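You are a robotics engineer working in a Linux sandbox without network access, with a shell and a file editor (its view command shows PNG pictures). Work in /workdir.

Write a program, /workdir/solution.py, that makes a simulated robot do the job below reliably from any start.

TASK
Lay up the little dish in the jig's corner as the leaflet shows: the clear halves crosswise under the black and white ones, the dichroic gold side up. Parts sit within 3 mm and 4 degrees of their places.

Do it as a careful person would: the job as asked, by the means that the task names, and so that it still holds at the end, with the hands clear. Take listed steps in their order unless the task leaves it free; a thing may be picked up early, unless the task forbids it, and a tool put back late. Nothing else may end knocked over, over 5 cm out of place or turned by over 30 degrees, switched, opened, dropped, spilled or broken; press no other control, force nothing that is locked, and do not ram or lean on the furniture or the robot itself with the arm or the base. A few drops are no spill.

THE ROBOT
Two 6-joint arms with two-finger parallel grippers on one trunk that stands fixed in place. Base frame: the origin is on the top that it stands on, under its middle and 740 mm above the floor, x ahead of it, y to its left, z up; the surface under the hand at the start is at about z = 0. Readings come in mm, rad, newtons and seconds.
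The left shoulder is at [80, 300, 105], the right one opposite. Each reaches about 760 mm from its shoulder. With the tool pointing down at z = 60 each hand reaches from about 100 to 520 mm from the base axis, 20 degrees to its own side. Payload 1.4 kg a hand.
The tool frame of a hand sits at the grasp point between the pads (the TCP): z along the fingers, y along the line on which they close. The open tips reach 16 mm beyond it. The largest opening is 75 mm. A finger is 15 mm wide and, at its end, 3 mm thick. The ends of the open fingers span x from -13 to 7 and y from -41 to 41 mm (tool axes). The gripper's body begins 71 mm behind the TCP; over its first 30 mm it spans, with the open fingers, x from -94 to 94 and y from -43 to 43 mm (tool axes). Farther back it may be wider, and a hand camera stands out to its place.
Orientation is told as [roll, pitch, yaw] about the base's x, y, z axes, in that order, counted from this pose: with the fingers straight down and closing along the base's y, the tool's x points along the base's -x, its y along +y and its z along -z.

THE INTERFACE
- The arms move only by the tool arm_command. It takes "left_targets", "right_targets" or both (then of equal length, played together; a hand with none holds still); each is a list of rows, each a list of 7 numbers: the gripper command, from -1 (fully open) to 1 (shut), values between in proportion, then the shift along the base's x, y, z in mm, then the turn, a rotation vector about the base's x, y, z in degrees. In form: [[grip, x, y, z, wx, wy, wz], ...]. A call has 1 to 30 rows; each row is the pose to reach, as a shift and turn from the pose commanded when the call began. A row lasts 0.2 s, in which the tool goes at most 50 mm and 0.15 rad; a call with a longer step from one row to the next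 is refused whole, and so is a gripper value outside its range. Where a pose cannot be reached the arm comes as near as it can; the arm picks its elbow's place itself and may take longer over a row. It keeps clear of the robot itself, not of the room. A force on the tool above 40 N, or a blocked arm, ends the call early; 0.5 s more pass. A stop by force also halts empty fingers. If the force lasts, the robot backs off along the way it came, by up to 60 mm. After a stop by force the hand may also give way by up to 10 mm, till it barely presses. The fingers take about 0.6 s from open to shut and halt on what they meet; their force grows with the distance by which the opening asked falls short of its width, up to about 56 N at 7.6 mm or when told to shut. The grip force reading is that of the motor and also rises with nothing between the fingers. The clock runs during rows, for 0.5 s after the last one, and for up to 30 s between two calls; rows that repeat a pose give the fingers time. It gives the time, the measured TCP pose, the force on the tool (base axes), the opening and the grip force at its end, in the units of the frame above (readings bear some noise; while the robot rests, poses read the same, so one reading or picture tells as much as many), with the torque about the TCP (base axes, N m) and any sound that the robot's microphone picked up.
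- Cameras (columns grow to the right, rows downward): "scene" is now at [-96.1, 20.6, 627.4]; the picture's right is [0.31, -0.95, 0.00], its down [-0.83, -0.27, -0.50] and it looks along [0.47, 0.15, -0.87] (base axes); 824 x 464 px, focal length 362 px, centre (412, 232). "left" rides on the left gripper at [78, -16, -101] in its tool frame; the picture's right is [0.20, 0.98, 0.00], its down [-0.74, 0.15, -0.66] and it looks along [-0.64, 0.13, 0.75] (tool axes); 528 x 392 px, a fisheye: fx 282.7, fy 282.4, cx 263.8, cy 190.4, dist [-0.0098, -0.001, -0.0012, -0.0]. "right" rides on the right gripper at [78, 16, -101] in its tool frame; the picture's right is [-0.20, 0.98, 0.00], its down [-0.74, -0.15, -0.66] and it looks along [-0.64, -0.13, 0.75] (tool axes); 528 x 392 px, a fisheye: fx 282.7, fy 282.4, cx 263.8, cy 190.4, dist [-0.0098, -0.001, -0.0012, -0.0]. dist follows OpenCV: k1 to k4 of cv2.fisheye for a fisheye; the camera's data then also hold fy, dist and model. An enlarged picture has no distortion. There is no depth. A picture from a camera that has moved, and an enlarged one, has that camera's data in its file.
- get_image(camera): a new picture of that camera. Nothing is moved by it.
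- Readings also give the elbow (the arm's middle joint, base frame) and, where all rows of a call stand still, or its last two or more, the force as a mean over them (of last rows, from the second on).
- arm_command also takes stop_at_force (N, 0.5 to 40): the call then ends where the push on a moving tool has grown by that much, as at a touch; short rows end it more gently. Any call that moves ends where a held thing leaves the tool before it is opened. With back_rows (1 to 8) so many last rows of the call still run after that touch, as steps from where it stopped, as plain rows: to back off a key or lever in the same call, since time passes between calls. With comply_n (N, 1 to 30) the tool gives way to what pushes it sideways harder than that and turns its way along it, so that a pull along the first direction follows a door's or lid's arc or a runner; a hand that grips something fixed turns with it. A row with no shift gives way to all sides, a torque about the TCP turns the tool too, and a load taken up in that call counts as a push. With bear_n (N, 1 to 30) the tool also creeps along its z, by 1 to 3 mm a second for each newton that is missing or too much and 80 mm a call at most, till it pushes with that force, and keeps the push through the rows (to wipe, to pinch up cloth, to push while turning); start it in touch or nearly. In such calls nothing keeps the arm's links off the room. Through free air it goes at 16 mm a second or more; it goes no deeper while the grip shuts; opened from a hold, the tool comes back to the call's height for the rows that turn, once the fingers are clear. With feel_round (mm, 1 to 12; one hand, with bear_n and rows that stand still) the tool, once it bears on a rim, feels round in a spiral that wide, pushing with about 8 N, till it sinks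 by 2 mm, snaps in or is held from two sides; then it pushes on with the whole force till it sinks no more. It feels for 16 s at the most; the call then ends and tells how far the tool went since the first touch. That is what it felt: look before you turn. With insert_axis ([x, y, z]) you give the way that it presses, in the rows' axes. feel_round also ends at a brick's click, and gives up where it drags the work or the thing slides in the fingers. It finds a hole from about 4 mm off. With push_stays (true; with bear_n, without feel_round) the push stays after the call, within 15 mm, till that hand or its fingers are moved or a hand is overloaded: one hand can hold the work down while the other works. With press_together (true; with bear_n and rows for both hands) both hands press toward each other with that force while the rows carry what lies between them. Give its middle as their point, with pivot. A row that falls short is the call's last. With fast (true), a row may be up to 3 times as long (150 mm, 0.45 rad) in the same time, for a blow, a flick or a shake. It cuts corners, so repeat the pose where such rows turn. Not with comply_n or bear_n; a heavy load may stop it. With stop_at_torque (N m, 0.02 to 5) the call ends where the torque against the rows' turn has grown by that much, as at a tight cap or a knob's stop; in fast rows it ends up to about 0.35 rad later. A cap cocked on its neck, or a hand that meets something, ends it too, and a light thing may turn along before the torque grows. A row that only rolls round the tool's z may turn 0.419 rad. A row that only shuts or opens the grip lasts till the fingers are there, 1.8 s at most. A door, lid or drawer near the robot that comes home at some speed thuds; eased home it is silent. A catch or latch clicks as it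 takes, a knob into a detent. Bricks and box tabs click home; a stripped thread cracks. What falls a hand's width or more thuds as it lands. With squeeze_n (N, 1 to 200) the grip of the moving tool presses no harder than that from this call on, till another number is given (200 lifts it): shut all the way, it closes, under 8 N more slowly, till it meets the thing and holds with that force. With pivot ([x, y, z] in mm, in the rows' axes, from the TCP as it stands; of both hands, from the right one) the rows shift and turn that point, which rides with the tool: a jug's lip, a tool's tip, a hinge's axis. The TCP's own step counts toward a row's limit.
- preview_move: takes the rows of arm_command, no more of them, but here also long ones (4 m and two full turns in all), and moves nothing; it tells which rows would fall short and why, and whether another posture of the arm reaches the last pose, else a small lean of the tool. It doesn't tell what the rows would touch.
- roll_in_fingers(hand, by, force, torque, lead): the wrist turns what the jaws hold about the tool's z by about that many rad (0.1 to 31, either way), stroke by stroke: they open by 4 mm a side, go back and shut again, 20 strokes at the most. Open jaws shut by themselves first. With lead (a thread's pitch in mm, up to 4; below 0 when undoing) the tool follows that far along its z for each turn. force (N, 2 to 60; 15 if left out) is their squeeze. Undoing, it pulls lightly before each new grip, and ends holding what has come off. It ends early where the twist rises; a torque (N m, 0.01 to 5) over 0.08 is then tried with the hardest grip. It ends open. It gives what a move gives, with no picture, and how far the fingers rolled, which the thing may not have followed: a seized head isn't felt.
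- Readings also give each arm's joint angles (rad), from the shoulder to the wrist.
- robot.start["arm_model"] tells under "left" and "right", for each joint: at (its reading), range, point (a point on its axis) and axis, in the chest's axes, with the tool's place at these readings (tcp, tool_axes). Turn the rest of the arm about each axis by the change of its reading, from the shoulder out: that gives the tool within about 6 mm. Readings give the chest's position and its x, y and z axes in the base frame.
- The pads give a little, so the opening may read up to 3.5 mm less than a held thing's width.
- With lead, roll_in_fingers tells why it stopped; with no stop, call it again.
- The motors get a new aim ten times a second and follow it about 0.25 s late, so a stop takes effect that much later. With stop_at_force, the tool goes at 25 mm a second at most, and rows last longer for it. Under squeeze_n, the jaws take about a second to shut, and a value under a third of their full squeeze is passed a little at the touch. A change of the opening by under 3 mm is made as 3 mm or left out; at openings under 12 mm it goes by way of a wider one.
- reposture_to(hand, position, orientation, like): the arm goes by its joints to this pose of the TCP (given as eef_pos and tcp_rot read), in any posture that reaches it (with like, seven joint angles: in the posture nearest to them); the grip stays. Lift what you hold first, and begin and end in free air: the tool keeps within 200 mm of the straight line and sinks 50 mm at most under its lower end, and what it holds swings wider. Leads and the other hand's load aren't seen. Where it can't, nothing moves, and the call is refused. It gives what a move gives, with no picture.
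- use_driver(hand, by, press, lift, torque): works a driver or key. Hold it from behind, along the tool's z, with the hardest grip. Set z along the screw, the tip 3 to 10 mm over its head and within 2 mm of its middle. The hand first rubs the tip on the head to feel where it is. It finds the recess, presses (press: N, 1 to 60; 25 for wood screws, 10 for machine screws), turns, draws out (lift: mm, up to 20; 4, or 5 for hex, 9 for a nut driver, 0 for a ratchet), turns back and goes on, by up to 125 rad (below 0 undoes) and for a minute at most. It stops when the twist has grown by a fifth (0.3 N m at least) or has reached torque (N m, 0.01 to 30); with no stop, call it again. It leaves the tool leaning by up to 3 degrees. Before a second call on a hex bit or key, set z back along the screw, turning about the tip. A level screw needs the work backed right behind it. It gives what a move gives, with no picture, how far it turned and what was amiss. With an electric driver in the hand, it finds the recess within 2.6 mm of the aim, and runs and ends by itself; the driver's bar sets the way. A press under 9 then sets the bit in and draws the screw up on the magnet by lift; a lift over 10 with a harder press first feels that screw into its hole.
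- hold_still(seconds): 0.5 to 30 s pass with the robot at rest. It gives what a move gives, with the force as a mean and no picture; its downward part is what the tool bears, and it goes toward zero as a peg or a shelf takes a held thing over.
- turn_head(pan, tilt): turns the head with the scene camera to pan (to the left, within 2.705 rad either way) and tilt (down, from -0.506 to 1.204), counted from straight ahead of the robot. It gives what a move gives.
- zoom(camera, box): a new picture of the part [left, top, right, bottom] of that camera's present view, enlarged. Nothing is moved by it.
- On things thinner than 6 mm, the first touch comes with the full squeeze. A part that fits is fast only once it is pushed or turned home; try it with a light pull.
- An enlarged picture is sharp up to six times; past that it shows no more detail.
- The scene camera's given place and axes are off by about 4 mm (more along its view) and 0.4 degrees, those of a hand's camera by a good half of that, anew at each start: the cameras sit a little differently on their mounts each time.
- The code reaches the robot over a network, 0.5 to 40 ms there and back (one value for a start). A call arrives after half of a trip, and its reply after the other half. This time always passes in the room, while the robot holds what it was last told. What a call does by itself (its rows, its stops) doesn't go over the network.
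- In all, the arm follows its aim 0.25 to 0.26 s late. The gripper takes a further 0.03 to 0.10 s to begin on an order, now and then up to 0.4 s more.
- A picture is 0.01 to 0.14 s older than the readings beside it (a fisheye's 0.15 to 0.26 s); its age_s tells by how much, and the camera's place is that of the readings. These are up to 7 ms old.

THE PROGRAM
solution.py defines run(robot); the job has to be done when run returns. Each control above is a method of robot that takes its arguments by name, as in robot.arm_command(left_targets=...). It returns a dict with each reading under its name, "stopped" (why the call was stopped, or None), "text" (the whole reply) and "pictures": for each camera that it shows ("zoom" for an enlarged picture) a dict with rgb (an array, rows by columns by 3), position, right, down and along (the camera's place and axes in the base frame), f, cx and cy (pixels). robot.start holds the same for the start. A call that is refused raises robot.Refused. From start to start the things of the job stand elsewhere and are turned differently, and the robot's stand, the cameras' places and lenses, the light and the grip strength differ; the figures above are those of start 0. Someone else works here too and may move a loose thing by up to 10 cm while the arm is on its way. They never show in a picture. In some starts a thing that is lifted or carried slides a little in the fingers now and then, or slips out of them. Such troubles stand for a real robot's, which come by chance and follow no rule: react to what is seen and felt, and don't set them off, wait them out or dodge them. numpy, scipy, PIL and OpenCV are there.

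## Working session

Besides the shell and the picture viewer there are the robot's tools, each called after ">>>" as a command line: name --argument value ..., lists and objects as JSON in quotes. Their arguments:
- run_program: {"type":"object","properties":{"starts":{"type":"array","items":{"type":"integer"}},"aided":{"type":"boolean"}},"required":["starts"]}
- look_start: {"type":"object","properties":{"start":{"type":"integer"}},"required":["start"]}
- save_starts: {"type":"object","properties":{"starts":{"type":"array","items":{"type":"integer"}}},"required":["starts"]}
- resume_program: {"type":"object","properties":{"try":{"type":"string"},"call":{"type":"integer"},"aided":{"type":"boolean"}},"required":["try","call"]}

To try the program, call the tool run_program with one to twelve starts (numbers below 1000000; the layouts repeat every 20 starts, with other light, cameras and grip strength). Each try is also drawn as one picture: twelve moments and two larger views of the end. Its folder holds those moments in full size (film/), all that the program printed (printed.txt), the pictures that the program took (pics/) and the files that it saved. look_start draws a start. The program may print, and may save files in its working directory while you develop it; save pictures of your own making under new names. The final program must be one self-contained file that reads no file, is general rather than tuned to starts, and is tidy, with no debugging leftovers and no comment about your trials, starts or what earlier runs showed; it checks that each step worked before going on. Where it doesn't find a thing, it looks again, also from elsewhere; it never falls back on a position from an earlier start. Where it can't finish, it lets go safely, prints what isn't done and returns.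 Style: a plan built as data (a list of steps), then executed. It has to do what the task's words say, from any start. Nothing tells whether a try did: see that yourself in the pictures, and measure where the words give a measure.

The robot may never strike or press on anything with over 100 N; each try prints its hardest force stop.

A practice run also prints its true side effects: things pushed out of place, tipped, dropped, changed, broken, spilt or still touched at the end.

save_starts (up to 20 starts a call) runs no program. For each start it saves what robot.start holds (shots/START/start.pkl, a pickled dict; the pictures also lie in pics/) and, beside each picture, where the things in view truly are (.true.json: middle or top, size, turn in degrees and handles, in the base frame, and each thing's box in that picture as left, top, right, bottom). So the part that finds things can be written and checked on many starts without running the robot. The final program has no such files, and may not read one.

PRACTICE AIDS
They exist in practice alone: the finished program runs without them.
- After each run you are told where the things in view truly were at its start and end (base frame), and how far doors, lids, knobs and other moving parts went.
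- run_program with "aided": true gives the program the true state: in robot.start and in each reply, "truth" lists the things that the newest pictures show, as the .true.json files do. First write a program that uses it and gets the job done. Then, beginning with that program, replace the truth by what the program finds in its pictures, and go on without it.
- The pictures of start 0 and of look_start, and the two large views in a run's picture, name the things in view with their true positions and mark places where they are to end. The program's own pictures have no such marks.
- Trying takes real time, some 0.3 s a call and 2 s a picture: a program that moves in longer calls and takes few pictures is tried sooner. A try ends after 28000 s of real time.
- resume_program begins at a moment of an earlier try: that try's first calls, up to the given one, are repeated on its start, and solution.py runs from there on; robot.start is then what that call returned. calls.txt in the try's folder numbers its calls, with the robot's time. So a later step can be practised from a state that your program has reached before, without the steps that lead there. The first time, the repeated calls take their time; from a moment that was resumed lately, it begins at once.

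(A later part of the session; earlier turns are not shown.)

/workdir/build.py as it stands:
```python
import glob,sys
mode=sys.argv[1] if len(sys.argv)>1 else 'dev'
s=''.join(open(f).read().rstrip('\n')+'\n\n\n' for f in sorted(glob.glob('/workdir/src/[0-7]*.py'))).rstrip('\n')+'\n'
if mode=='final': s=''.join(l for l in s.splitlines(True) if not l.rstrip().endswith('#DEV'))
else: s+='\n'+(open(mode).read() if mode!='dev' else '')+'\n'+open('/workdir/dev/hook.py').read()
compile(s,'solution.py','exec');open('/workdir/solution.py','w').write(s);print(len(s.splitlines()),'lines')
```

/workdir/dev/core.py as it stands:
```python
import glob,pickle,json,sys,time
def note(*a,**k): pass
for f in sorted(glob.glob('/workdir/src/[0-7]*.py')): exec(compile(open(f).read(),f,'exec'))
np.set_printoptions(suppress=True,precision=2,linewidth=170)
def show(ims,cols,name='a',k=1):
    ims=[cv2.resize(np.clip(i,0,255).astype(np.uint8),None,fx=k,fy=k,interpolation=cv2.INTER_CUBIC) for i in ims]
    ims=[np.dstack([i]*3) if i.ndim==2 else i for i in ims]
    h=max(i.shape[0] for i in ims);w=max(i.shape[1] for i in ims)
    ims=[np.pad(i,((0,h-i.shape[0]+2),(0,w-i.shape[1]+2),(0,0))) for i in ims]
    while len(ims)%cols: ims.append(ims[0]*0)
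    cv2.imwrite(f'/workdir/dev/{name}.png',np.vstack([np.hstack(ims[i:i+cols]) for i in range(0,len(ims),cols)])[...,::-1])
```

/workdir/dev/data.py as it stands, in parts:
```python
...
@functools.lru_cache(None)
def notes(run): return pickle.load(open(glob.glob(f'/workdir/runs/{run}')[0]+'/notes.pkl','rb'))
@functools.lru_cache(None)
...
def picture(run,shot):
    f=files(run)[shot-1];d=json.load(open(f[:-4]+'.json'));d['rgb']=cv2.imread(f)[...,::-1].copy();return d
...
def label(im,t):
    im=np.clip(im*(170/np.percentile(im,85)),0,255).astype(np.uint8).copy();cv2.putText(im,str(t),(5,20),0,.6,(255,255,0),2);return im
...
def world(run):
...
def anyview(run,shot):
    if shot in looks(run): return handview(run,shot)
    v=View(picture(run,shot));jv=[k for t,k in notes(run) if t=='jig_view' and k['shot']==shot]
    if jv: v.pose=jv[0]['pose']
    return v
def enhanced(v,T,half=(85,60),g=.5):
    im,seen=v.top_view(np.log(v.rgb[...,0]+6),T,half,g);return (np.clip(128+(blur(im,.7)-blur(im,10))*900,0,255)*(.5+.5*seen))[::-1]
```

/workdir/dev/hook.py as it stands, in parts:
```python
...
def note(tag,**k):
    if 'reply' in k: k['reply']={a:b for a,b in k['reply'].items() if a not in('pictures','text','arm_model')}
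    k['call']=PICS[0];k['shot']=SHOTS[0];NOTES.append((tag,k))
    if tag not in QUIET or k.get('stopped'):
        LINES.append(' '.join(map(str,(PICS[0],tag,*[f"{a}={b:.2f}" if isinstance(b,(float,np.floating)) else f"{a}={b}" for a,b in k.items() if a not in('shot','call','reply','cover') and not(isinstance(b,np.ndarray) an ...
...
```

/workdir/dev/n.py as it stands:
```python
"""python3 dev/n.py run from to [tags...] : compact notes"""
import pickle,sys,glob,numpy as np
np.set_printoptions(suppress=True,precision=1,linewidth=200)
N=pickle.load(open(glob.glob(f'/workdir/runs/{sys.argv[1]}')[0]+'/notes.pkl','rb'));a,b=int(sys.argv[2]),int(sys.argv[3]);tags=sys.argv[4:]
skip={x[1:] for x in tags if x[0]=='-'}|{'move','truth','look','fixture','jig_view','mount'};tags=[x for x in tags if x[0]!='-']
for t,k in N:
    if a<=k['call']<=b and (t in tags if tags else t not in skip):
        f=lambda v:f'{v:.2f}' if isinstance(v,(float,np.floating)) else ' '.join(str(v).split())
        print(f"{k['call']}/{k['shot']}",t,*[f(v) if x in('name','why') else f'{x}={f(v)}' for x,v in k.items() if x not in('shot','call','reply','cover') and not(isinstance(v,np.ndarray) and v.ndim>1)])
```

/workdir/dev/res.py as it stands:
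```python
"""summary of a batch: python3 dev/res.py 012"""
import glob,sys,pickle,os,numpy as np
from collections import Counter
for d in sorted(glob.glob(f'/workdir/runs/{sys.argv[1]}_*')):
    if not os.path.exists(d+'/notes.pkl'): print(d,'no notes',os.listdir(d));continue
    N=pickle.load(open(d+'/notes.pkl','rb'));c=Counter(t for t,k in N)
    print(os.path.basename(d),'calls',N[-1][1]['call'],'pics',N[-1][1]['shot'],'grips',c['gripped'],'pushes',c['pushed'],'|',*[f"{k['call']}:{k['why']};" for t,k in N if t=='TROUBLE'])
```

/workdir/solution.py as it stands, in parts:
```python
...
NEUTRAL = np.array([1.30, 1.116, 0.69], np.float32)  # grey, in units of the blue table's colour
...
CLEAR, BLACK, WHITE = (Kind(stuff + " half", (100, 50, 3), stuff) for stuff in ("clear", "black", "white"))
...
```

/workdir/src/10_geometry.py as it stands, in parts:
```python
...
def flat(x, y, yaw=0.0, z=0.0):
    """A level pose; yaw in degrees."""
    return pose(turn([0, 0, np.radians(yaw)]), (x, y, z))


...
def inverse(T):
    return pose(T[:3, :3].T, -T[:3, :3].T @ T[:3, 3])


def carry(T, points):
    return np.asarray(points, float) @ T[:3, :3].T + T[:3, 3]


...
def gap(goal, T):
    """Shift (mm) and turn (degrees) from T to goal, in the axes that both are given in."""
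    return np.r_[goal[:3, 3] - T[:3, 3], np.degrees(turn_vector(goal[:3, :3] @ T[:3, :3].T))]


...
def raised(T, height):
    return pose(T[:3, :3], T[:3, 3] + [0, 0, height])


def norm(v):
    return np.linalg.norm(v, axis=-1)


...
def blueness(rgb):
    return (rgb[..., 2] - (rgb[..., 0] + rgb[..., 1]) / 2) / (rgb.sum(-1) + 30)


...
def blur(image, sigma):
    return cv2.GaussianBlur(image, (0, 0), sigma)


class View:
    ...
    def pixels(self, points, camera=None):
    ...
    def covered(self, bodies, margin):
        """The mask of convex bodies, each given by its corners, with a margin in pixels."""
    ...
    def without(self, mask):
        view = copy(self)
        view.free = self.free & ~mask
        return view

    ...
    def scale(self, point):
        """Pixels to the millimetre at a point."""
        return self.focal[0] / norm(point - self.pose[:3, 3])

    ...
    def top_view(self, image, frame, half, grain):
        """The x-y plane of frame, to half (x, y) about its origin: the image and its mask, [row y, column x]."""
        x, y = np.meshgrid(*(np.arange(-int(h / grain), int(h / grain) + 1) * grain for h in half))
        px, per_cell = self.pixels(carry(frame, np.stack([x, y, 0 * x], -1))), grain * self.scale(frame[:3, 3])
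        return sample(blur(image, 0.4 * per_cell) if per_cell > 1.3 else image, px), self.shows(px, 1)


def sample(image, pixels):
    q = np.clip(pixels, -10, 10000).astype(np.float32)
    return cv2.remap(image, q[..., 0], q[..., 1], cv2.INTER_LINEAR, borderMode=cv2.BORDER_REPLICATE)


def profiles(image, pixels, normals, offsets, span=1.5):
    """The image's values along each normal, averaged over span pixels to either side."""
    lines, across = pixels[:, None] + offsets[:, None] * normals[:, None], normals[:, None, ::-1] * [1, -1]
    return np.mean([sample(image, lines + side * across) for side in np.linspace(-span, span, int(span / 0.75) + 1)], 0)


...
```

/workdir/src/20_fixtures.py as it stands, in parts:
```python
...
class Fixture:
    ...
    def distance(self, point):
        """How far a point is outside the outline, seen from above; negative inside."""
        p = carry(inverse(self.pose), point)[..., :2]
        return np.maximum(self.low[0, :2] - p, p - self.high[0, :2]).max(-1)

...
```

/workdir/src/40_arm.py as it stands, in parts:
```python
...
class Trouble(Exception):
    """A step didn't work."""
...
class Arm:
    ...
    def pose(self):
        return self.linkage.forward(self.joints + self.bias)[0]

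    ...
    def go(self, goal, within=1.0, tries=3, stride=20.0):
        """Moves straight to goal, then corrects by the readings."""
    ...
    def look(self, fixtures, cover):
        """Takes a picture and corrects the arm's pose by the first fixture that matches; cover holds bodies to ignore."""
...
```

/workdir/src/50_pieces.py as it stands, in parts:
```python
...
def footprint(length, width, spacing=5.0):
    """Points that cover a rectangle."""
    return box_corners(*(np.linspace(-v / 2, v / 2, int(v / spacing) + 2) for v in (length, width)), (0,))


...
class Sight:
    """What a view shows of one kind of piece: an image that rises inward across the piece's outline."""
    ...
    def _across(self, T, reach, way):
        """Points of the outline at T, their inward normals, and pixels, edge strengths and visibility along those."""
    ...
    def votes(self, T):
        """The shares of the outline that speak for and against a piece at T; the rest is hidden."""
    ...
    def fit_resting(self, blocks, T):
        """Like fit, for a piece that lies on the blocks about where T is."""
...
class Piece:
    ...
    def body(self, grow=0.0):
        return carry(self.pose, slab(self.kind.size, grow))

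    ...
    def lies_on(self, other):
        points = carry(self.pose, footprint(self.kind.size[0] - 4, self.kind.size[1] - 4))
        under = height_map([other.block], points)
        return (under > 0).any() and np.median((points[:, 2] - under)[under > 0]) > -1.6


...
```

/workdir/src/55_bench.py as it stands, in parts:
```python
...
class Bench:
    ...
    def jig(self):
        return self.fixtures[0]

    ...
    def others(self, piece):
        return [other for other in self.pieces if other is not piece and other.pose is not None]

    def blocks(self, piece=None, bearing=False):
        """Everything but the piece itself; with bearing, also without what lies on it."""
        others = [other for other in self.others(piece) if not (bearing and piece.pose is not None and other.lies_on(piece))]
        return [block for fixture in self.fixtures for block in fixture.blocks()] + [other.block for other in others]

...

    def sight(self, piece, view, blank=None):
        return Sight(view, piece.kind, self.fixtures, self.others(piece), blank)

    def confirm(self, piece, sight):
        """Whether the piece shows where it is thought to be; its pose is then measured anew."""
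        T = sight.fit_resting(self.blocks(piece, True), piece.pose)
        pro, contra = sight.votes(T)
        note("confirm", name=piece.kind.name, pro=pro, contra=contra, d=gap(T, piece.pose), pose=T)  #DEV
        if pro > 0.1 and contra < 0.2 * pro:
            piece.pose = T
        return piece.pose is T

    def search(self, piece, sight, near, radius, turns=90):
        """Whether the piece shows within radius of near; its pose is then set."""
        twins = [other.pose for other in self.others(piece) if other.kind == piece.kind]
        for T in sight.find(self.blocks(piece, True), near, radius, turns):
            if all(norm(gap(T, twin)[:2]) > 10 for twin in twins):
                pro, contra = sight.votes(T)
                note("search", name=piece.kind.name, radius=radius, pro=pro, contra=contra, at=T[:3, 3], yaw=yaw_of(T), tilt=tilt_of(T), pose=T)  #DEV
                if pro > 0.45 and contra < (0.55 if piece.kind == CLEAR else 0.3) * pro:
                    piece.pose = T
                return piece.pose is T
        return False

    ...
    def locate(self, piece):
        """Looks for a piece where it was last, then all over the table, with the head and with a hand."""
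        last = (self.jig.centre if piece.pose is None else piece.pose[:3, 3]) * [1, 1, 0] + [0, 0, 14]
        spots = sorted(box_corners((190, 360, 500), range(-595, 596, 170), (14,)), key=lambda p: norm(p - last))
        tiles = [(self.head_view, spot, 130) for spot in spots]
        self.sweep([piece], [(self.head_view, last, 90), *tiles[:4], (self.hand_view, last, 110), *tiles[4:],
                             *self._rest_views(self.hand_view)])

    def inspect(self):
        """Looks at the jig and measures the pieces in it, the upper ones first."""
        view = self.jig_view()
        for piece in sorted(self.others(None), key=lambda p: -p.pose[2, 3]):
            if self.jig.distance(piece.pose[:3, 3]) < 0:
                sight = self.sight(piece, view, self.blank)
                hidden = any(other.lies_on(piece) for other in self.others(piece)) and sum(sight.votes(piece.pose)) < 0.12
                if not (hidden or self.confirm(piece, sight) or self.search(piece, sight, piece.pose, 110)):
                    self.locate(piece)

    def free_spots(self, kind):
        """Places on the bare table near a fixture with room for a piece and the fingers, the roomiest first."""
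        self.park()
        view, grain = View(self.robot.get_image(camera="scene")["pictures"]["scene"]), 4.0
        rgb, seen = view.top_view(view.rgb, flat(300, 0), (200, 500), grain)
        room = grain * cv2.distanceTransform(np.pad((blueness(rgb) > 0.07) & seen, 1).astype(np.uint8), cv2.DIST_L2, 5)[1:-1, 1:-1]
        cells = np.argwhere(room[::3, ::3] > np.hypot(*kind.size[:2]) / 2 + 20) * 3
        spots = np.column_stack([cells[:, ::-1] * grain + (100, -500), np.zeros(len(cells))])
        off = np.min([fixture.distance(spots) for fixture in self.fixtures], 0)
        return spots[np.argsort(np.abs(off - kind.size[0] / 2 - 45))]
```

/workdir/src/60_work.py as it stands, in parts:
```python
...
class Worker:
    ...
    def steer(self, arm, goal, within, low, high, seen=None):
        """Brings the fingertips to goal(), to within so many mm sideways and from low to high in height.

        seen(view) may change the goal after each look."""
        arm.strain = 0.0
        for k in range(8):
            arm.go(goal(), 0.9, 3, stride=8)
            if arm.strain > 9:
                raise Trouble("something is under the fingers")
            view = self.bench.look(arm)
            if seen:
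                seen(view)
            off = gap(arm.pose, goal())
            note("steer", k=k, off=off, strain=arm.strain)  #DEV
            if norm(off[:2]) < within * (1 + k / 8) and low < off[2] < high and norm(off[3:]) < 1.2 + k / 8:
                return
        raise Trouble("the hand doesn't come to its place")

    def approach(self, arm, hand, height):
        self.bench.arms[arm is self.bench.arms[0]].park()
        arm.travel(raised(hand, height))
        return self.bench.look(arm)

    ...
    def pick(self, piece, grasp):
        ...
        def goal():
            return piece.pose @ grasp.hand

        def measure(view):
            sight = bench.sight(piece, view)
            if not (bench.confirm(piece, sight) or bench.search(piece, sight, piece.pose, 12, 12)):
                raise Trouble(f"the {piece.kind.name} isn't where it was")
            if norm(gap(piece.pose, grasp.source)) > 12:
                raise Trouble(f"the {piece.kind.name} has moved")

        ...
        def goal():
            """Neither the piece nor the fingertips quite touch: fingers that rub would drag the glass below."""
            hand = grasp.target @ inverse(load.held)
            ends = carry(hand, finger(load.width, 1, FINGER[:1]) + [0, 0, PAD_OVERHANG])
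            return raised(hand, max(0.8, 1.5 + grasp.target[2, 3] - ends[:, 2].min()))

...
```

```bash
cd /workdir && cat > dev/ed.py <<'E'
def sub(f,a,b,n=1):
    s=open(f).read();assert s.count(a)>=1,(f,a);open(f,'w').write(s.replace(a,b,n))
def between(f,a,b,new):
    s=open(f).read();i=s.index(a);j=s.index(b,i) if b else len(s);open(f,'w').write(s[:i]+new+s[j:])
G,F,S,K,A,P,B,W,J=['/workdir/src/'+n+'.py' for n in '10_geometry 20_fixtures 25_survey 30_kinematics 40_arm 50_pieces 55_bench 60_work 70_job'.split()]
E
python3 - <<'E'
import pickle,glob,numpy as np
v=[(k['k'],k['strain'],k['off'][2]) for d in glob.glob('/workdir/runs/012_*') for t,k in pickle.load(open(d+'/notes.pkl','rb')) if t=='steer']
v=np.array(v);print(len(v),np.percentile(v[:,1],[0,5,50,95,100]).round(1),np.bincount(v[:,0].astype(int)))
exec(open('/workdir/dev/ed.py').read())
between(B,"    def sight(self","    def search",'''    def sight(self, piece, view, blank=None):
        upper = [other.body() for other in self.others(piece) if piece.pose is not None and other.lies_on(piece)]
        return Sight(view.without(view.covered(upper, 3)), piece.kind, self.fixtures, self.others(piece), blank)

    def confirm(self, piece, sight):
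        """Whether the piece shows where it is thought to be; its pose is then measured anew."""
        for T in (sight.fit_resting(self.blocks(piece, True), piece.pose), piece.pose):
            pro, contra = sight.votes(T)
            note("confirm", name=piece.kind.name, pro=pro, contra=contra, d=gap(T, piece.pose), pose=T)  #DEV
            if pro > 0.05 and contra < 0.2 * pro:
                piece.pose = T
                return True
        return False

''')
between(B,"                sight = self.sight(piece, view, self.blank)","    def free_spots",'''                sight = self.sight(piece, view, self.blank)
                if piece.kind == CLEAR and any(other.lies_on(piece) for other in self.others(piece)):
                    if sight.votes(piece.pose)[1] < 0.2:  # too little of it shows to measure it
                        continue
                if not (self.confirm(piece, sight) or self.search(piece, sight, piece.pose, 110)):
                    self.locate(piece)

''')
between(W,"        arm.strain = 0.0\n","    def approach",'''        arm.strain, floor = 0.0, 0.0
        for k in range(8):
            arm.go(raised(goal(), floor), 0.9, 2, stride=8)
            view = self.bench.look(arm)
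            if seen:
                seen(view)
            off = gap(arm.pose, raised(goal(), floor))
            note("steer", k=k, off=off, strain=arm.strain)  #DEV
            if arm.strain > 5:  # the hand has met something
                floor, off[2] = floor + off[2], 0
                arm.go(raised(arm.pose, arm.strain - 1), tries=1)
                if floor > 2.5:
                    raise Trouble("something is under the fingers")
            if norm(off[:2]) < within * (1 + k / 8) and low < off[2] < high and norm(off[3:]) < 1.2 + k / 8:
                return
        raise Trouble("the hand doesn't come to its place")

''')
sub(W,'''        def measure(view):
            sight = bench.sight(piece, view)
''','''        def measure(view):
            if piece.kind == CLEAR and bench.jig.distance(piece.pose[:3, 3]) < 0:
                return  # among the jig's lines only the head makes it out
            sight = bench.sight(piece, view)
''')
E
python3 build.py; sed -n 1,12p runs/012_start20/calls.txt; ls runs/012_start20
```

```text
69 [-3.2 -2.3  0.3  6.2  9. ] [53 14  2]
1560 lines
1 3.4 s arm_command
2 6.9 s arm_command
3 6.9 s get_image
4 10.7 s zoom
5 10.7 s zoom
6 10.8 s zoom
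7 10.8 s zoom
8 10.9 s zoom
9 19.5 s zoom
10 23.8 s zoom
11 25.2 s zoom
12 26.5 s zoom
calls.txt
film
film.png
notes.pkl
notes.txt
pics
printed.txt
solution.py
```

```bash
cd /workdir && python3 - <<'E'
import pickle,glob,numpy as np
np.set_printoptions(suppress=True,precision=1)
for d in sorted(glob.glob('/workdir/runs/012_*')):
    N=pickle.load(open(d+'/notes.pkl','rb'));last=None
    for t,k in N:
        if t=='look': last=k
        if t=='steer' and abs(k['strain'])>2.5: print(d[-7:],k['call'],k['k'],round(k['strain'],1),k['off'],'tips',last['tips'][:3,3],last['name'],last['opening'])
E
```

```text
start27 294 0 2.6 [ 1.1 -0.4  0.1 -0.  -0.2 -0.2] tips [ 356.1 -211.5   13.9] jig 49.2
start27 382 0 8.6 [ 0.4  0.4  2.6  0.4 -0.1 -0.1] tips [ 359.  -208.3   19.4] jig 56.9
start27 401 0 -2.6 [-0.8  1.3 -1.1  1.1  0.9  0.2] tips [ 355.9 -208.7   25.1] jig 57.1
start27 490 0 8.7 [ 0.3  0.1  3.1 -0.  -0.1 -0.2] tips [ 357.6 -208.9   19.5] jig 65.8
start32 100 0 3.2 [ 0.4  0.4  0.6  0.1 -0.3  0. ] tips [363.9 -67.8  13.6] jig 14.3
start32 130 1 -3.2 [-0.1  0.6  0.1 -0.3  0.   0. ] tips [303.8  -3.5  21.7] jig 49.4
start32 284 0 -2.6 [-1.2 -1.9 -0.2  0.   0.  -0.3] tips [323.5  -4.5  21.8] jig 14.8
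start32 291 0 5.0 [0.2 1.3 1.7 0.1 0.  0.2] tips [324.9  -1.2  14.7] jig 14.8
start32 295 1 9.0 [0.4 1.3 1.6 0.1 0.1 0.1] tips [325.1  -1.2  14.6] jig 14.8
start32 376 0 7.0 [-0.2 -1.4  1.7 -0.2 -0.1 -0. ] tips [324.7  -5.   14.7] jig 14.8
```

>>> run_program --starts '[20,27,32,55]' --aided true

```text
start 20: the program ran to its end; ended at 615 s after 396 calls; force stops 0; side effects: none; picture: runs/013_start20/film.png
truly, at the start (base frame, mm): clear glass half middle [341.0, 563.0, 21.0], turned -87.0 degrees; clear glass half middle [345.0, 473.0, 21.0], turned -87.0 degrees; black glass half middle [349.0, 383.0, 21.0], turned -87.0 degrees; white glass half middle [175.0, 15.0, 21.0], turned -62.0 degrees; broad dichroic bar middle [240.0, -43.0, 21.0], turned -62.0 degrees; slim dichroic bar middle [187.0, -71.0, 21.0], turned -62.0 degrees; dichroic oblong middle [273.0, -105.0, 21.0], turned -62.0 degrees; little dichroic square middle [220.0, -133.0, 21.0], turned -62.0 degrees; turquoise frit pebble middle [299.0, -155.0, 23.0], turned -62.0 degrees; turquoise frit pebble middle [246.0, -183.0, 23.0], turned -62.0 degrees; ribbed sheet rest middle [345.0, 473.0, 10.0], turned -87.0 degrees; sealed aqua frit jar middle [630.0, -220.0, 48.0], turned -102.0 degrees; lay-up leaflet middle [626.0, 140.0, 133.0], turned -79.0 degrees; sealed ivory frit jar middle [660.0, -320.0, 48.0], turned -82.0 degrees; ribbed offcut rest middle [222.0, -73.0, 10.0], turned -62.0 degrees
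truly, at the end (base frame, mm): clear glass half middle [315.0, 200.0, 14.0], turned 180.0 degrees; clear glass half middle [365.0, 200.0, 14.0], turned 0.0 degrees; black glass half middle [340.0, 225.0, 17.0], turned -90.0 degrees; white glass half middle [175.0, 15.0, 21.0], turned -62.0 degrees; broad dichroic bar middle [240.0, -43.0, 21.0], turned -62.0 degrees; slim dichroic bar middle [187.0, -71.0, 21.0], turned -62.0 degrees; dichroic oblong middle [273.0, -105.0, 21.0], turned -62.0 degrees; little dichroic square middle [220.0, -133.0, 21.0], turned -62.0 degrees; turquoise frit pebble middle [299.0, -155.0, 23.0], turned -62.0 degrees; turquoise frit pebble middle [246.0, -183.0, 23.0], turned -62.0 degrees; ribbed sheet rest middle [345.0, 473.0, 10.0], turned -87.0 degrees; ribbed offcut rest middle [222.0, -73.0, 10.0], turned -62.0 degrees; lay-up leaflet middle [626.0, 140.0, 133.0], turned -79.0 degrees; sealed aqua frit jar middle [630.0, -220.0, 48.0], turned -102.0 degrees; sealed ivory frit jar middle [660.0, -320.0, 48.0], turned -82.0 degrees
Starting over with this step: the white half isn't where it was.
Starting over with this step: the white half isn't where it was.
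Starting over with this step: the white half isn't where it was.
Starting over with this step: the white half isn't where it was.
Starting over with this step: the white half isn't where it was.
Starting over with this step: the white half isn't where it was.
Starting over with this step: the white half isn't where it was.
Starting over with this step: the white half isn't where it was.
Starting over with this step: the white half isn't where it was.
Starting over with this step: the white half isn't where it was.
Starting over with this step: the white half isn't where it was.
Starting over with this step: the white half isn't where it was.
Not in place: white half, broad bar, slim bar, oblong, square, pebble, pebble.

start 27: the program ran to its end; ended at 1758 s after 1330 calls; force stops 0; side effects: none; picture: runs/013_start27/film.png
truly, at the start (base frame, mm): clear glass half middle [227.0, 8.0, 21.0], turned -118.0 degrees; clear glass half middle [186.0, -72.0, 21.0], turned -118.0 degrees; black glass half middle [144.0, -151.0, 21.0], turned -118.0 degrees; white glass half middle [324.0, -437.0, 21.0], turned -109.0 degrees; broad dichroic bar middle [326.0, -525.0, 21.0], turned -109.0 degrees; slim dichroic bar middle [269.0, -505.0, 21.0], turned -109.0 degrees; dichroic oblong middle [303.0, -591.0, 21.0], turned -109.0 degrees; little dichroic square middle [246.0, -571.0, 21.0], turned -109.0 degrees; turquoise frit pebble middle [285.0, -644.0, 23.0], turned -109.0 degrees; turquoise frit pebble middle [228.0, -624.0, 23.0], turned -109.0 degrees; ribbed offcut rest middle [291.0, -532.0, 10.0], turned -109.0 degrees; ribbed sheet rest middle [186.0, -72.0, 10.0], turned -118.0 degrees
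truly, at the end (base frame, mm): clear glass half middle [315.0, -200.0, 14.0], turned 0.0 degrees; clear glass half middle [365.0, -200.0, 14.0], turned 180.0 degrees; black glass half middle [331.0, -175.0, 17.0], turned 90.0 degrees; white glass half middle [340.0, -225.0, 17.0], turned -90.0 degrees; broad dichroic bar middle [322.0, -175.0, 20.0], turned -85.0 degrees; slim dichroic bar middle [289.0, -175.0, 20.0], turned -90.0 degrees; dichroic oblong middle [303.0, -176.0, 20.0], turned -90.0 degrees; little dichroic square middle [364.0, 48.0, 2.0], turned -180.0 degrees; turquoise frit pebble middle [285.0, -644.0, 23.0], turned -109.0 degrees; turquoise frit pebble middle [364.0, 24.0, 4.0], turned -20.0 degrees; ribbed offcut rest middle [291.0, -532.0, 10.0], turned -109.0 degrees; ribbed sheet rest middle [186.0, -72.0, 10.0], turned -118.0 degrees; lay-up leaflet middle [594.0, -148.0, 133.0], turned -100.0 degrees
Starting over with this step: the fingers missed the pebble.
Starting over with this step: the slim bar has moved.
Starting over with this step: something is under the fingers.
Starting over with this step: something is under the fingers.
Starting over with this step: the broad bar isn't where it was.
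Starting over with this step: something is under the fingers.
Starting over with this step: something is under the fingers.
Starting over with this step: something is under the fingers.
Starting over with this step: something is under the fingers.
Starting over with this step: something is under the fingers.
Not in place: broad bar, slim bar, oblong, square, pebble, pebble.

start 32: the program ran to its end; ended at 1113 s after 813 calls; force stops 0; side effects: none; picture: runs/013_start32/film.png
truly, at the start (base frame, mm): clear glass half middle [274.0, 355.0, 21.0], turned -108.0 degrees; clear glass half middle [246.0, 270.0, 21.0], turned -108.0 degrees; black glass half middle [218.0, 184.0, 21.0], turned -108.0 degrees; white glass half middle [322.0, -216.0, 21.0], turned -94.0 degrees; broad dichroic bar middle [347.0, -299.0, 21.0], turned -94.0 degrees; slim dichroic bar middle [287.0, -295.0, 21.0], turned -94.0 degrees; dichroic oblong middle [342.0, -369.0, 21.0], turned -94.0 degrees; little dichroic square middle [282.0, -365.0, 21.0], turned -94.0 degrees; turquoise frit pebble middle [339.0, -425.0, 23.0], turned -94.0 degrees; turquoise frit pebble middle [279.0, -421.0, 23.0], turned -94.0 degrees; ribbed offcut rest middle [316.0, -315.0, 10.0], turned -94.0 degrees; ribbed sheet rest middle [246.0, 270.0, 10.0], turned -108.0 degrees; sealed aqua frit jar middle [630.0, -420.0, 48.0], turned -102.0 degrees; lay-up leaflet middle [557.0, -12.0, 133.0], turned -80.0 degrees; sealed ivory frit jar middle [660.0, -520.0, 48.0], turned -82.0 degrees
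truly, at the end (base frame, mm): clear glass half middle [315.0, 0.0, 14.0], turned -180.0 degrees; clear glass half middle [365.0, 0.0, 14.0], turned -180.0 degrees; black glass half middle [340.0, 25.0, 17.0], turned -90.0 degrees; white glass half middle [340.0, -25.0, 17.0], turned -90.0 degrees; broad dichroic bar middle [377.0, 27.0, 20.0], turned 90.0 degrees; slim dichroic bar middle [303.0, 25.0, 20.0], turned 90.0 degrees; dichroic oblong middle [349.0, 27.0, 20.0], turned -89.0 degrees; little dichroic square middle [323.0, 25.0, 20.0], turned -180.0 degrees; turquoise frit pebble middle [364.0, -23.0, 22.0], turned -59.0 degrees; turquoise frit pebble middle [316.0, -24.0, 22.0], turned -91.0 degrees; ribbed offcut rest middle [315.0, -315.0, 10.0], turned -94.0 degrees; ribbed sheet rest middle [246.0, 270.0, 10.0], turned -108.0 degrees; sealed aqua frit jar middle [630.0, -420.0, 48.0], turned -102.0 degrees; sealed ivory frit jar middle [660.0, -520.0, 48.0], turned -82.0 degrees
Starting over with this step: the clear half slipped out of the fingers.
Starting over with this step: the fingers missed the clear half.
Starting over with this step: the fingers missed the broad bar.
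Starting over with this step: the broad bar slipped out of the fingers.
Starting over with this step: the square slipped out of the fingers.
The dish is laid up.

start 55: the program ran to its end; ended at 859 s after 389 calls; force stops 0; side effects: none; picture: runs/013_start55/film.png
truly, at the start (base frame, mm): clear glass half middle [299.0, 339.0, 21.0], turned -117.0 degrees; clear glass half middle [258.0, 259.0, 21.0], turned -117.0 degrees; black glass half middle [218.0, 179.0, 21.0], turned -117.0 degrees; white glass half middle [234.0, -157.0, 21.0], turned -99.0 degrees; broad dichroic bar middle [250.0, -243.0, 21.0], turned -99.0 degrees; slim dichroic bar middle [191.0, -234.0, 21.0], turned -99.0 degrees; dichroic oblong middle [239.0, -312.0, 21.0], turned -99.0 degrees; little dichroic square middle [180.0, -303.0, 21.0], turned -99.0 degrees; turquoise frit pebble middle [231.0, -368.0, 23.0], turned -99.0 degrees; ribbed sheet rest middle [258.0, 259.0, 10.0], turned -117.0 degrees; ribbed offcut rest middle [218.0, -256.0, 10.0], turned -99.0 degrees; sealed aqua frit jar middle [630.0, -420.0, 48.0], turned -102.0 degrees; lay-up leaflet middle [545.0, -4.0, 133.0], turned -85.0 degrees; sealed ivory frit jar middle [660.0, -520.0, 48.0], turned -82.0 degrees
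truly, at the end (base frame, mm): clear glass half middle [315.0, 0.0, 14.0], turned 180.0 degrees; clear glass half middle [365.0, 0.0, 14.0], turned 180.0 degrees; black glass half middle [218.0, 179.0, 21.0], turned -117.0 degrees; white glass half middle [234.0, -157.0, 21.0], turned -99.0 degrees; broad dichroic bar middle [250.0, -243.0, 21.0], turned -99.0 degrees; slim dichroic bar middle [191.0, -234.0, 21.0], turned -99.0 degrees; dichroic oblong middle [239.0, -312.0, 21.0], turned -99.0 degrees; little dichroic square middle [180.0, -303.0, 21.0], turned -99.0 degrees; turquoise frit pebble middle [231.0, -368.0, 23.0], turned -99.0 degrees; turquoise frit pebble middle [171.0, -358.0, 23.0], turned -99.0 degrees; ribbed sheet rest middle [258.0, 259.0, 10.0], turned -117.0 degrees; ribbed offcut rest middle [218.0, -256.0, 10.0], turned -99.0 degrees; sealed aqua frit jar middle [630.0, -420.0, 48.0], turned -102.0 degrees; sealed ivory frit jar middle [660.0, -520.0, 48.0], turned -82.0 degrees
Starting over with this step: there is no way to take the clear half.
Starting over with this step: the clear half can't be found.
Starting over with this step: the clear half can't be found.
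Not in place: clear half, black half, white half, broad bar, slim bar, oblong, square, pebble, pebble.
```

```bash
cd /workdir; python3 dev/res.py 013; python3 dev/n.py 013_start20 0 30 search | cut -c1-150 | tail -8;  python3 dev/n.py 013_start20 160 200 | cut -c1-170
```

```text
013_start20 calls 396 pics 154 grips 3 pushes 6 | 199:the white half isn't where it was; 216:the white half isn't where it was; 234:the white half isn't where it was; 251:the white half isn't where it was; 268:the white half isn't where it was; 285:the white half isn't where it was; 302:the white half isn't where it was; 319:the white half isn't where it was; 336:the white half isn't where it was; 353:the white half isn't where it was; 370:the white half isn't where it was; 387:the white half isn't where it was;
013_start27 calls 1330 pics 449 grips 23 pushes 25 | 529:the fingers missed the pebble; 695:the slim bar has moved; 1067:something is under the fingers; 1103:something is under the fingers; 1197:the broad bar isn't where it was; 1216:something is under the fingers; 1263:something is under the fingers; 1285:something is under the fingers; 1304:something is under the fingers; 1322:something is under the fingers;
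013_start32 calls 813 pics 244 grips 21 pushes 12 | 25:the clear half slipped out of the fingers; 53:the fingers missed the clear half; 325:the fingers missed the broad bar; 346:the broad bar slipped out of the fingers; 474:the square slipped out of the fingers;
013_start55 calls 389 pics 213 grips 2 pushes 4 | 146:there is no way to take the clear half; 242:the clear half can't be found; 338:the clear half can't be found;
10/8 search oblong radius=85 pro=1.00 contra=0.00 at=[ 272.2 -100.1 19. ] yaw=-62.13 tilt=0.01
10/8 search square radius=85 pro=1.00 contra=0.00 at=[ 219.1 -128. 19. ] yaw=26.62 tilt=0.00
10/8 search pebble radius=85 pro=1.00 contra=0.00 at=[ 297.7 -149.4 19. ] yaw=0.00 tilt=0.00
10/8 search pebble radius=85 pro=1.00 contra=0.00 at=[ 244.5 -177.3 19. ] yaw=0.00 tilt=0.00
10/8 search clear half radius=85 pro=0.35 contra=0.44 at=[216.6 -46.2 20.6] yaw=-63.34 tilt=3.96
11/9 search white half radius=85 pro=1.00 contra=0.00 at=[174.5 20.4 19. ] yaw=27.73 tilt=0.07
11/9 search clear half radius=85 pro=0.31 contra=0.25 at=[188.3 -33.5 21.3] yaw=27.76 tilt=5.16
14/10 search clear half radius=85 pro=0.95 contra=0.03 at=[341.3 569.1 19. ] yaw=2.91 tilt=0.05
161/51 confirm black half pro=1.00 contra=0.00 d=[-1.7 -0. -0. -0. 0. 0. ]
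161/51 state errors=[('cle', 0.1, -0.2, -0.0), ('cle', 0.0, 0.1, -0.0), ('bla', 9.0, 8.1, -0.1)]
168/53 steer k=0 off=[-0.2 -0.4 0.4 -0.1 -0.1 -0.1] strain=-0.04
171/54 steer k=0 off=[-0.5 -0.8 -0.5 0. 0.3 -0.1] strain=1.73
172/54 pushed black half side=left way=9.02 tips=15.23 want=47.70 got=47.30
182/56 steer k=0 off=[-0.6 0.1 0.4 0.1 -0.1 -0. ] strain=1.21
184/57 steer k=0 off=[-0.2 -0.1 0.4 0. -0.3 -0.1] strain=0.29
185/57 pushed black half side=left way=8.08 tips=13.39 want=44.55 got=44.70
190/58 confirm black half pro=1.00 contra=0.00 d=[-0. 0.1 -0. -0. 0.1 0.1]
190/58 state errors=[('cle', 0.1, -0.2, -0.0), ('cle', 0.0, 0.1, -0.0), ('bla', -0.1, 0.0, 0.1)]
190/58 grasp white half side=left shift=0 angle=0 gap=8.00 lean=0 at=[174.5 20.4 19. ] to=[334.9 171.9 15. ]
195/59 confirm white half pro=1.00 contra=0.00 d=[ 0.9 0.6 0. -0. 0.1 0.1]
199/60 confirm white half pro=0.00 contra=1.00 d=[-0.1 -0.3 -0. 0. 0. 0.1]
199/60 confirm white half pro=0.00 contra=1.00 d=[0. 0. 0. 0. 0. 0.]
199/60 search white half radius=12 pro=0.00 contra=1.00 at=[187.7 27.4 19. ] yaw=-152.03 tilt=0.01
199/60 TROUBLE the white half isn't where it was
```

```bash
cd /workdir && python3 dev/n.py 013_start55 20 400 -steer -load | cut -c1-170 | head -70
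```

```text
24/13 gripped clear half opening=49.10 off=[ 0.5 -0.1 -0. ]
37/17 released clear half at=[ 56.7 -33.1 12.9] tips=13.00
41/18 confirm clear half pro=0.77 contra=0.00 d=[ 0.3 0.4 -0. -0. 0. 0.4]
41/18 state errors=[('cle', 6.2, 7.8, 0.6)]
50/21 pushed clear half side=left way=7.83 tips=11.98 want=45.14 got=45.20
64/24 pushed clear half side=right way=6.23 tips=13.73 want=40.91 got=40.70
69/25 confirm clear half pro=0.47 contra=0.00 d=[-0.3 1.8 0. 0. -0. 0. ]
69/25 state errors=[('cle', -1.8, 0.3, 0.0)]
69/25 grasp clear half side=left shift=0 angle=0 gap=8.00 lean=0 at=[304.1 338.2 19. ] to=[314.1 -6.8 12. ]
72/26 confirm clear half pro=0.74 contra=0.00 d=[ 0.2 -0.2 -0. -0. 0. 0.3]
75/27 confirm clear half pro=0.59 contra=0.00 d=[-0.1 0. -0. -0. 0. -0.5]
78/28 confirm clear half pro=0.58 contra=0.01 d=[-0. 0.1 0. 0. 0. -0.8]
94/33 gripped clear half opening=49.10 off=[-0.6 -0.3 -0.1]
110/38 released clear half at=[ 55.9 -84.8 12.5] tips=12.61
114/39 confirm clear half pro=0.83 contra=0.00 d=[ 0.5 1.2 -0. 0. 0. 0.3]
114/39 confirm clear half pro=0.47 contra=0.00 d=[ 0.1 -0.4 0. -0. 0. -0. ]
114/39 state errors=[('cle', -1.4, 0.2, 0.0), ('cle', 4.7, 9.3, 0.5)]
123/42 pushed clear half side=left way=9.32 tips=11.66 want=47.75 got=48.20
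140/46 pushed clear half side=right way=4.68 tips=13.08 want=34.81 got=34.70
145/47 confirm clear half pro=0.12 contra=0.00 d=[ 0. -1.5 0. -0. -0. -0.2]
145/47 confirm clear half pro=0.47 contra=0.00 d=[-0.1 2. 0. -0. -0. -0.1]
145/47 state errors=[('cle', 0.1, 0.2, -0.2), ('cle', -2.0, 0.1, -0.1)]
146/48 TROUBLE there is no way to take the clear half
151/53 search clear half radius=85 pro=0.31 contra=0.00 at=[324.7 -0.8 12. ] yaw=-90.00 tilt=0.00
152/54 search clear half radius=125 pro=0.53 contra=0.46 at=[363.4 128.9 0. ] yaw=90.35 tilt=0.03
153/55 search clear half radius=125 pro=0.49 contra=0.49 at=[ 378.5 -123.1 0. ] yaw=0.44 tilt=0.01
154/56 search clear half radius=125 pro=0.50 contra=0.43 at=[225.5 65.2 0. ] yaw=-89.09 tilt=0.02
155/57 search clear half radius=125 pro=0.44 contra=0.56 at=[226. 7.8 0. ] yaw=90.65 tilt=0.00
159/58 search clear half radius=105 pro=0.40 contra=0.32 at=[357.5 105.1 0. ] yaw=0.86 tilt=0.00
161/59 search clear half radius=125 pro=0.44 contra=0.54 at=[401.1 129.1 -0. ] yaw=-89.87 tilt=0.01
162/60 search clear half radius=125 pro=0.33 contra=0.35 at=[463.5 -14.6 0. ] yaw=-87.95 tilt=0.00
163/61 search clear half radius=125 pro=0.53 contra=0.46 at=[363.1 129.7 0. ] yaw=-87.42 tilt=0.02
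164/62 search clear half radius=125 pro=0.54 contra=0.44 at=[ 325.3 -265. 0. ] yaw=81.96 tilt=0.02
165/63 search clear half radius=125 pro=0.00 contra=1.00 at=[130.8 361.3 -0. ] yaw=56.94 tilt=0.00
166/64 search clear half radius=125 pro=0.23 contra=0.44 at=[ 127. -314.4 7. ] yaw=57.63 tilt=10.05
167/65 search clear half radius=125 pro=0.31 contra=0.42 at=[454.4 147.9 0. ] yaw=-89.49 tilt=0.01
168/66 search clear half radius=125 pro=0.40 contra=0.45 at=[ 612.8 -299.6 -0. ] yaw=90.17 tilt=0.02
169/67 search clear half radius=125 pro=0.00 contra=1.00 at=[429.7 514.3 0. ] yaw=-87.73 tilt=0.00
170/68 search clear half radius=125 pro=0.28 contra=0.34 at=[ 384.7 -483.9 0. ] yaw=-24.89 tilt=0.01
171/69 search clear half radius=125 pro=0.00 contra=1.00 at=[108. 392.7 0. ] yaw=71.48 tilt=0.00
172/70 search clear half radius=125 pro=0.00 contra=1.00 at=[ 140.5 -479.8 0. ] yaw=-68.91 tilt=0.00
173/71 search clear half radius=125 pro=0.37 contra=0.38 at=[452.3 467.4 0. ] yaw=18.78 tilt=0.02
174/72 search clear half radius=125 pro=0.20 contra=0.24 at=[ 431.4 -505.7 0. ] yaw=-26.51 tilt=0.01
175/73 search clear half radius=125 pro=0.00 contra=1.00 at=[451.2 518.8 0. ] yaw=-40.49 tilt=0.00
176/74 search clear half radius=125 pro=0.35 contra=0.30 at=[ 384.2 -482.5 0. ] yaw=-20.68 tilt=0.00
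177/75 search clear half radius=125 pro=0.00 contra=1.00 at=[162.8 518.8 -0. ] yaw=62.93 tilt=0.00
178/76 search clear half radius=125 pro=0.00 contra=1.00 at=[ 208.7 -505.7 0. ] yaw=-62.20 tilt=0.00
179/77 search clear half radius=125 pro=0.00 contra=1.00 at=[526.7 581.8 0. ] yaw=42.16 tilt=0.00
180/78 search clear half radius=125 pro=0.00 contra=1.00 at=[ 560. -602.2 -0. ] yaw=-45.99 tilt=0.00
183/79 search clear half radius=85 pro=0.23 contra=0.26 at=[ 223.4 -266.1 19.3] yaw=-7.41 tilt=18.46
187/80 search clear half radius=85 pro=0.33 contra=0.46 at=[288.8 296. 12. ] yaw=-26.59 tilt=0.01
191/81 search clear half radius=85 pro=0.17 contra=0.36 at=[229.3 261.5 19. ] yaw=58.49 tilt=0.00
195/82 search clear half radius=85 pro=0.42 contra=0.28 at=[ 230.5 -212.2 18.9] yaw=-8.56 tilt=16.20
197/83 confirm clear half pro=0.12 contra=0.00 d=[-0. 0.1 -0. 0. -0. -0.2]
197/83 state errors=[('cle', 0.0, 0.2, -0.4)]
198/84 search clear half radius=85 pro=0.35 contra=0.00 at=[324.6 -4. 12. ] yaw=-89.92 tilt=0.00
199/85 search clear half radius=125 pro=0.53 contra=0.46 at=[ 394.7 -123.2 -0. ] yaw=0.13 tilt=0.03
200/86 search clear half radius=125 pro=0.59 contra=0.39 at=[371.2 103.9 -0. ] yaw=0.38 tilt=0.04
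201/87 search clear half radius=125 pro=0.39 contra=0.58 at=[215. -63.6 0. ] yaw=-88.53 tilt=0.01
202/88 search clear half radius=125 pro=0.14 contra=0.02 at=[210.8 164.9 22. ] yaw=-26.40 tilt=0.00
206/89 search clear half radius=105 pro=0.25 contra=0.29 at=[406. -70.2 17.4] yaw=4.38 tilt=0.00
208/90 search clear half radius=125 pro=0.35 contra=0.33 at=[463.1 -9.8 -0. ] yaw=-88.50 tilt=0.00
209/91 search clear half radius=125 pro=0.49 contra=0.49 at=[401. 129.1 -0. ] yaw=-89.59 tilt=0.01
210/92 search clear half radius=125 pro=0.46 contra=0.52 at=[ 328.4 -242.7 0. ] yaw=82.26 tilt=0.01
211/93 search clear half radius=125 pro=0.50 contra=0.49 at=[363.6 129.9 0. ] yaw=-86.57 tilt=0.01
212/94 search clear half radius=125 pro=0.00 contra=1.00 at=[ 90.7 -325.6 -0. ] yaw=-40.65 tilt=0.00
213/95 search clear half radius=125 pro=0.49 contra=0.48 at=[ 612.7 -308.2 -0. ] yaw=-89.51 tilt=0.00
214/96 search clear half radius=125 pro=0.00 contra=1.00 at=[123.4 349.1 -0. ] yaw=65.50 tilt=0.00
215/97 search clear half radius=125 pro=0.21 contra=0.44 at=[451.6 152. 0. ] yaw=-85.03 tilt=0.00
216/98 search clear half radius=125 pro=0.34 contra=0.35 at=[ 443.6 -466.1 -0. ] yaw=-20.33 tilt=0.01
```

```bash
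cd /workdir && cat > dev/t22.py <<'E'
exec(open('/workdir/dev/data.py').read())
ims=[];run='013_start55';F=world(run);jv=[k['shot'] for t,k in notes(run) if t=='jig_view'];bl=anyview(run,jv[0])
for s in (18,25,47):
    v=anyview(run,s);T=F[0].pose@flat(55,-55,0,13.5)
    a,_=v.top_view(v.rgb,T,(80,80),.5);b,_=bl.top_view(bl.rgb,T,(80,80),.5)
    r=np.log((blur(a,.7)+8)/(blur(b,.7)+8));r-=np.median(r.reshape(-1,3),0)
    ims+=[np.clip(128+r*900,0,255)[::-1]]
ims.append(label(a[::-1],s))
for s in (54,86):
    v=anyview(run,s);ims+=[enhanced(v,flat(365,120,-90),(80,80)),label(v.top_view(v.rgb,flat(365,120,-90),(80,80),.5)[0][::-1],s)]
show(ims,4)
show([picture('013_start20',s)['rgb'] for s in(59,60)],2,'b')
E
python3 dev/t22.py
```

```text
(no output)
```

View /workdir/dev/a.png

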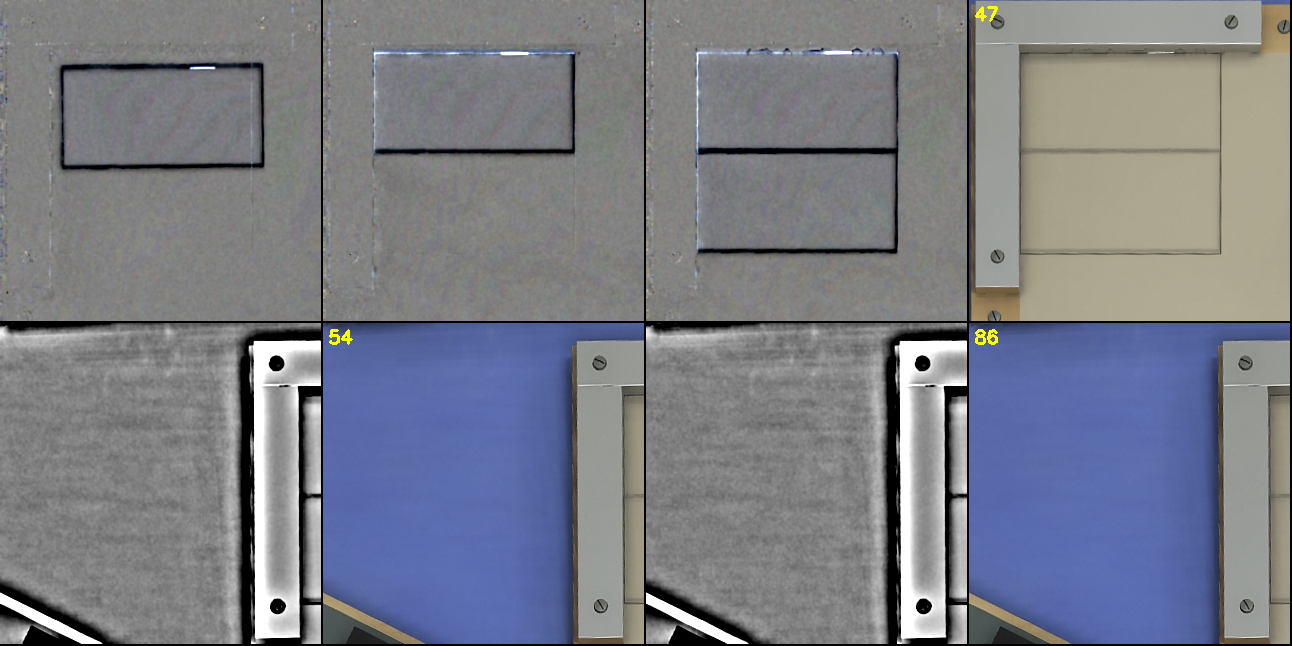

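View /workdir/dev/b.png

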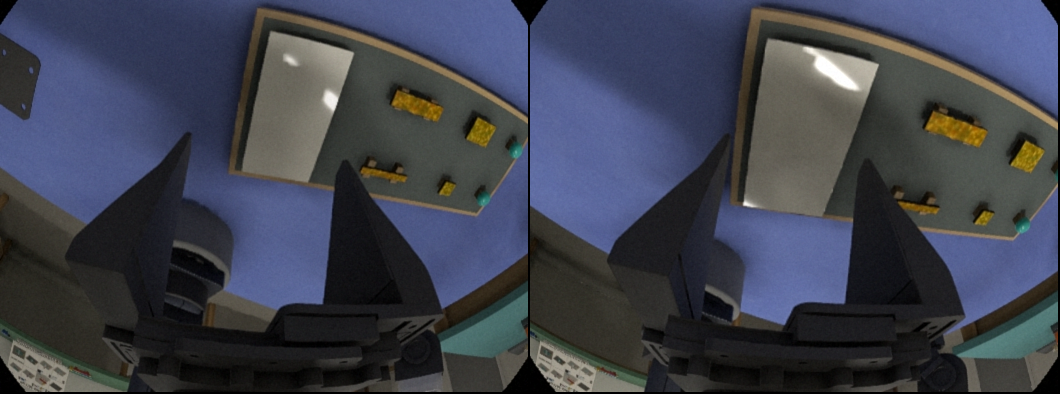

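```bash
cd /workdir && cat > dev/t22.py <<'E'
exec(open('/workdir/dev/data.py').read())
run='013_start55';F=world(run);jv=[k['shot'] for t,k in notes(run) if t=='jig_view'];bl=anyview(run,jv[0])
v=anyview(run,25);S=Sight(v,CLEAR,F,[],bl);T=F[0].pose@flat(50,-25,0,12)
pts,px,inw,off,st,seen=S._across(T,6,1);loc=carry(inverse(T),pts)
np.set_printoptions(precision=1,linewidth=220)
vv=profiles(S.image,px,inw,off,8)
for nm,m in(('x+',loc[:,0]>49.9),('x-',loc[:,0]<-49.9),('y+',loc[:,1]>24.9),('y-',loc[:,1]<-24.9)):
    print(nm,'val',(100*(np.median(vv[m],0)-np.median(vv))).round().astype(int));print(nm,'str',np.median(st[m],0),'\n  seen',seen[m].mean(0))
print(v.scale(T[:3,3]))
run='013_start20'
for s in(59,60):
    v=anyview(run,s);table=blueness(blur(v.rgb,2))>.07;light=np.median(v.rgb[table],0)*NEUTRAL
    px=v.pixels(carry(flat(174.5,20.4,27.7,22),.65*footprint(100,50)));c=sample(v.rgb,px[None])[0]/light;print(np.percentile(c,[10,50,90],axis=0).round(2).tolist(),np.percentile(c[:,0]/c[:,2],[10,50,90]).round(2).tolist())
E
python3 dev/t22.py
```

```text
x+ val [  0   0   0   0   0   0   0  -1  -3 -25  -6  -5  -2  -1  -1  -1  -1  -1   0]
x+ str [ 0.1  0.2  0.1 -0.  -0.3 -0.1  0.   0.   0.   0.   0.  15.4  2.8  2.7 -0.6 -0.2 -0.1 -0.   0. ] 
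  seen [0.8 0.8 0.8 0.8 0.8 0.8 0.  0.  0.  0.  0.  0.8 0.8 0.8 0.8 0.8 0.8 0.8 0.8]
x- val [ 1  1  1  1  1  1  1  1  1 -3  8  1  1  1  1  0  0  0  0]
x- str [-0.1 -0.1  0.1  0.1  0.2  0.   0.   0.   0.   0.   0.   0.   0.   0.   0.1  0.1  0.2  0.1  0. ] 
  seen [0.8 0.8 0.8 0.8 0.8 0.  0.  0.  0.  0.  0.  0.  0.  0.  0.8 0.8 0.8 0.8 0.8]
y+ val [ 1  1  1  1  1  1 -1 -1 -1 -3 -1  2 -1  0  0  0  0  0  0]
y+ str [-0.   0.1  0.   0.   0.   0.   0.   0.   0.   0.   0.   0.   0.   0.   0.  -0.  -0.1  0.1  0.1] 
  seen [1. 1. 0. 0. 0. 0. 0. 0. 0. 0. 0. 0. 0. 0. 0. 1. 1. 1. 1.]
y- val [  1   1   1   1   0  -1  -3  -6 -16 -15  -5  -1  -1   0   0   0   0   0   0]
y- str [ 0.2 -0.  -0.2 -0.4 -1.1 -2.  -4.6 -1.2 10.9 10.2  9.7  9.2  2.7 -0.2 -0.2 -0.1  0.   0.1 -0. ] 
  seen [1. 1. 1. 1. 1. 1. 1. 1. 1. 1. 1. 1. 1. 1. 1. 1. 1. 1. 1.]
2.679609640778068
[[1.08, 1.07, 1.03], [1.15, 1.14, 1.1], [1.31, 1.31, 1.26]] [1.03, 1.04, 1.06]
[[0.88, 0.88, 0.84], [0.92, 0.92, 0.89], [1.01, 1.0, 0.98]] [1.02, 1.04, 1.06]
```

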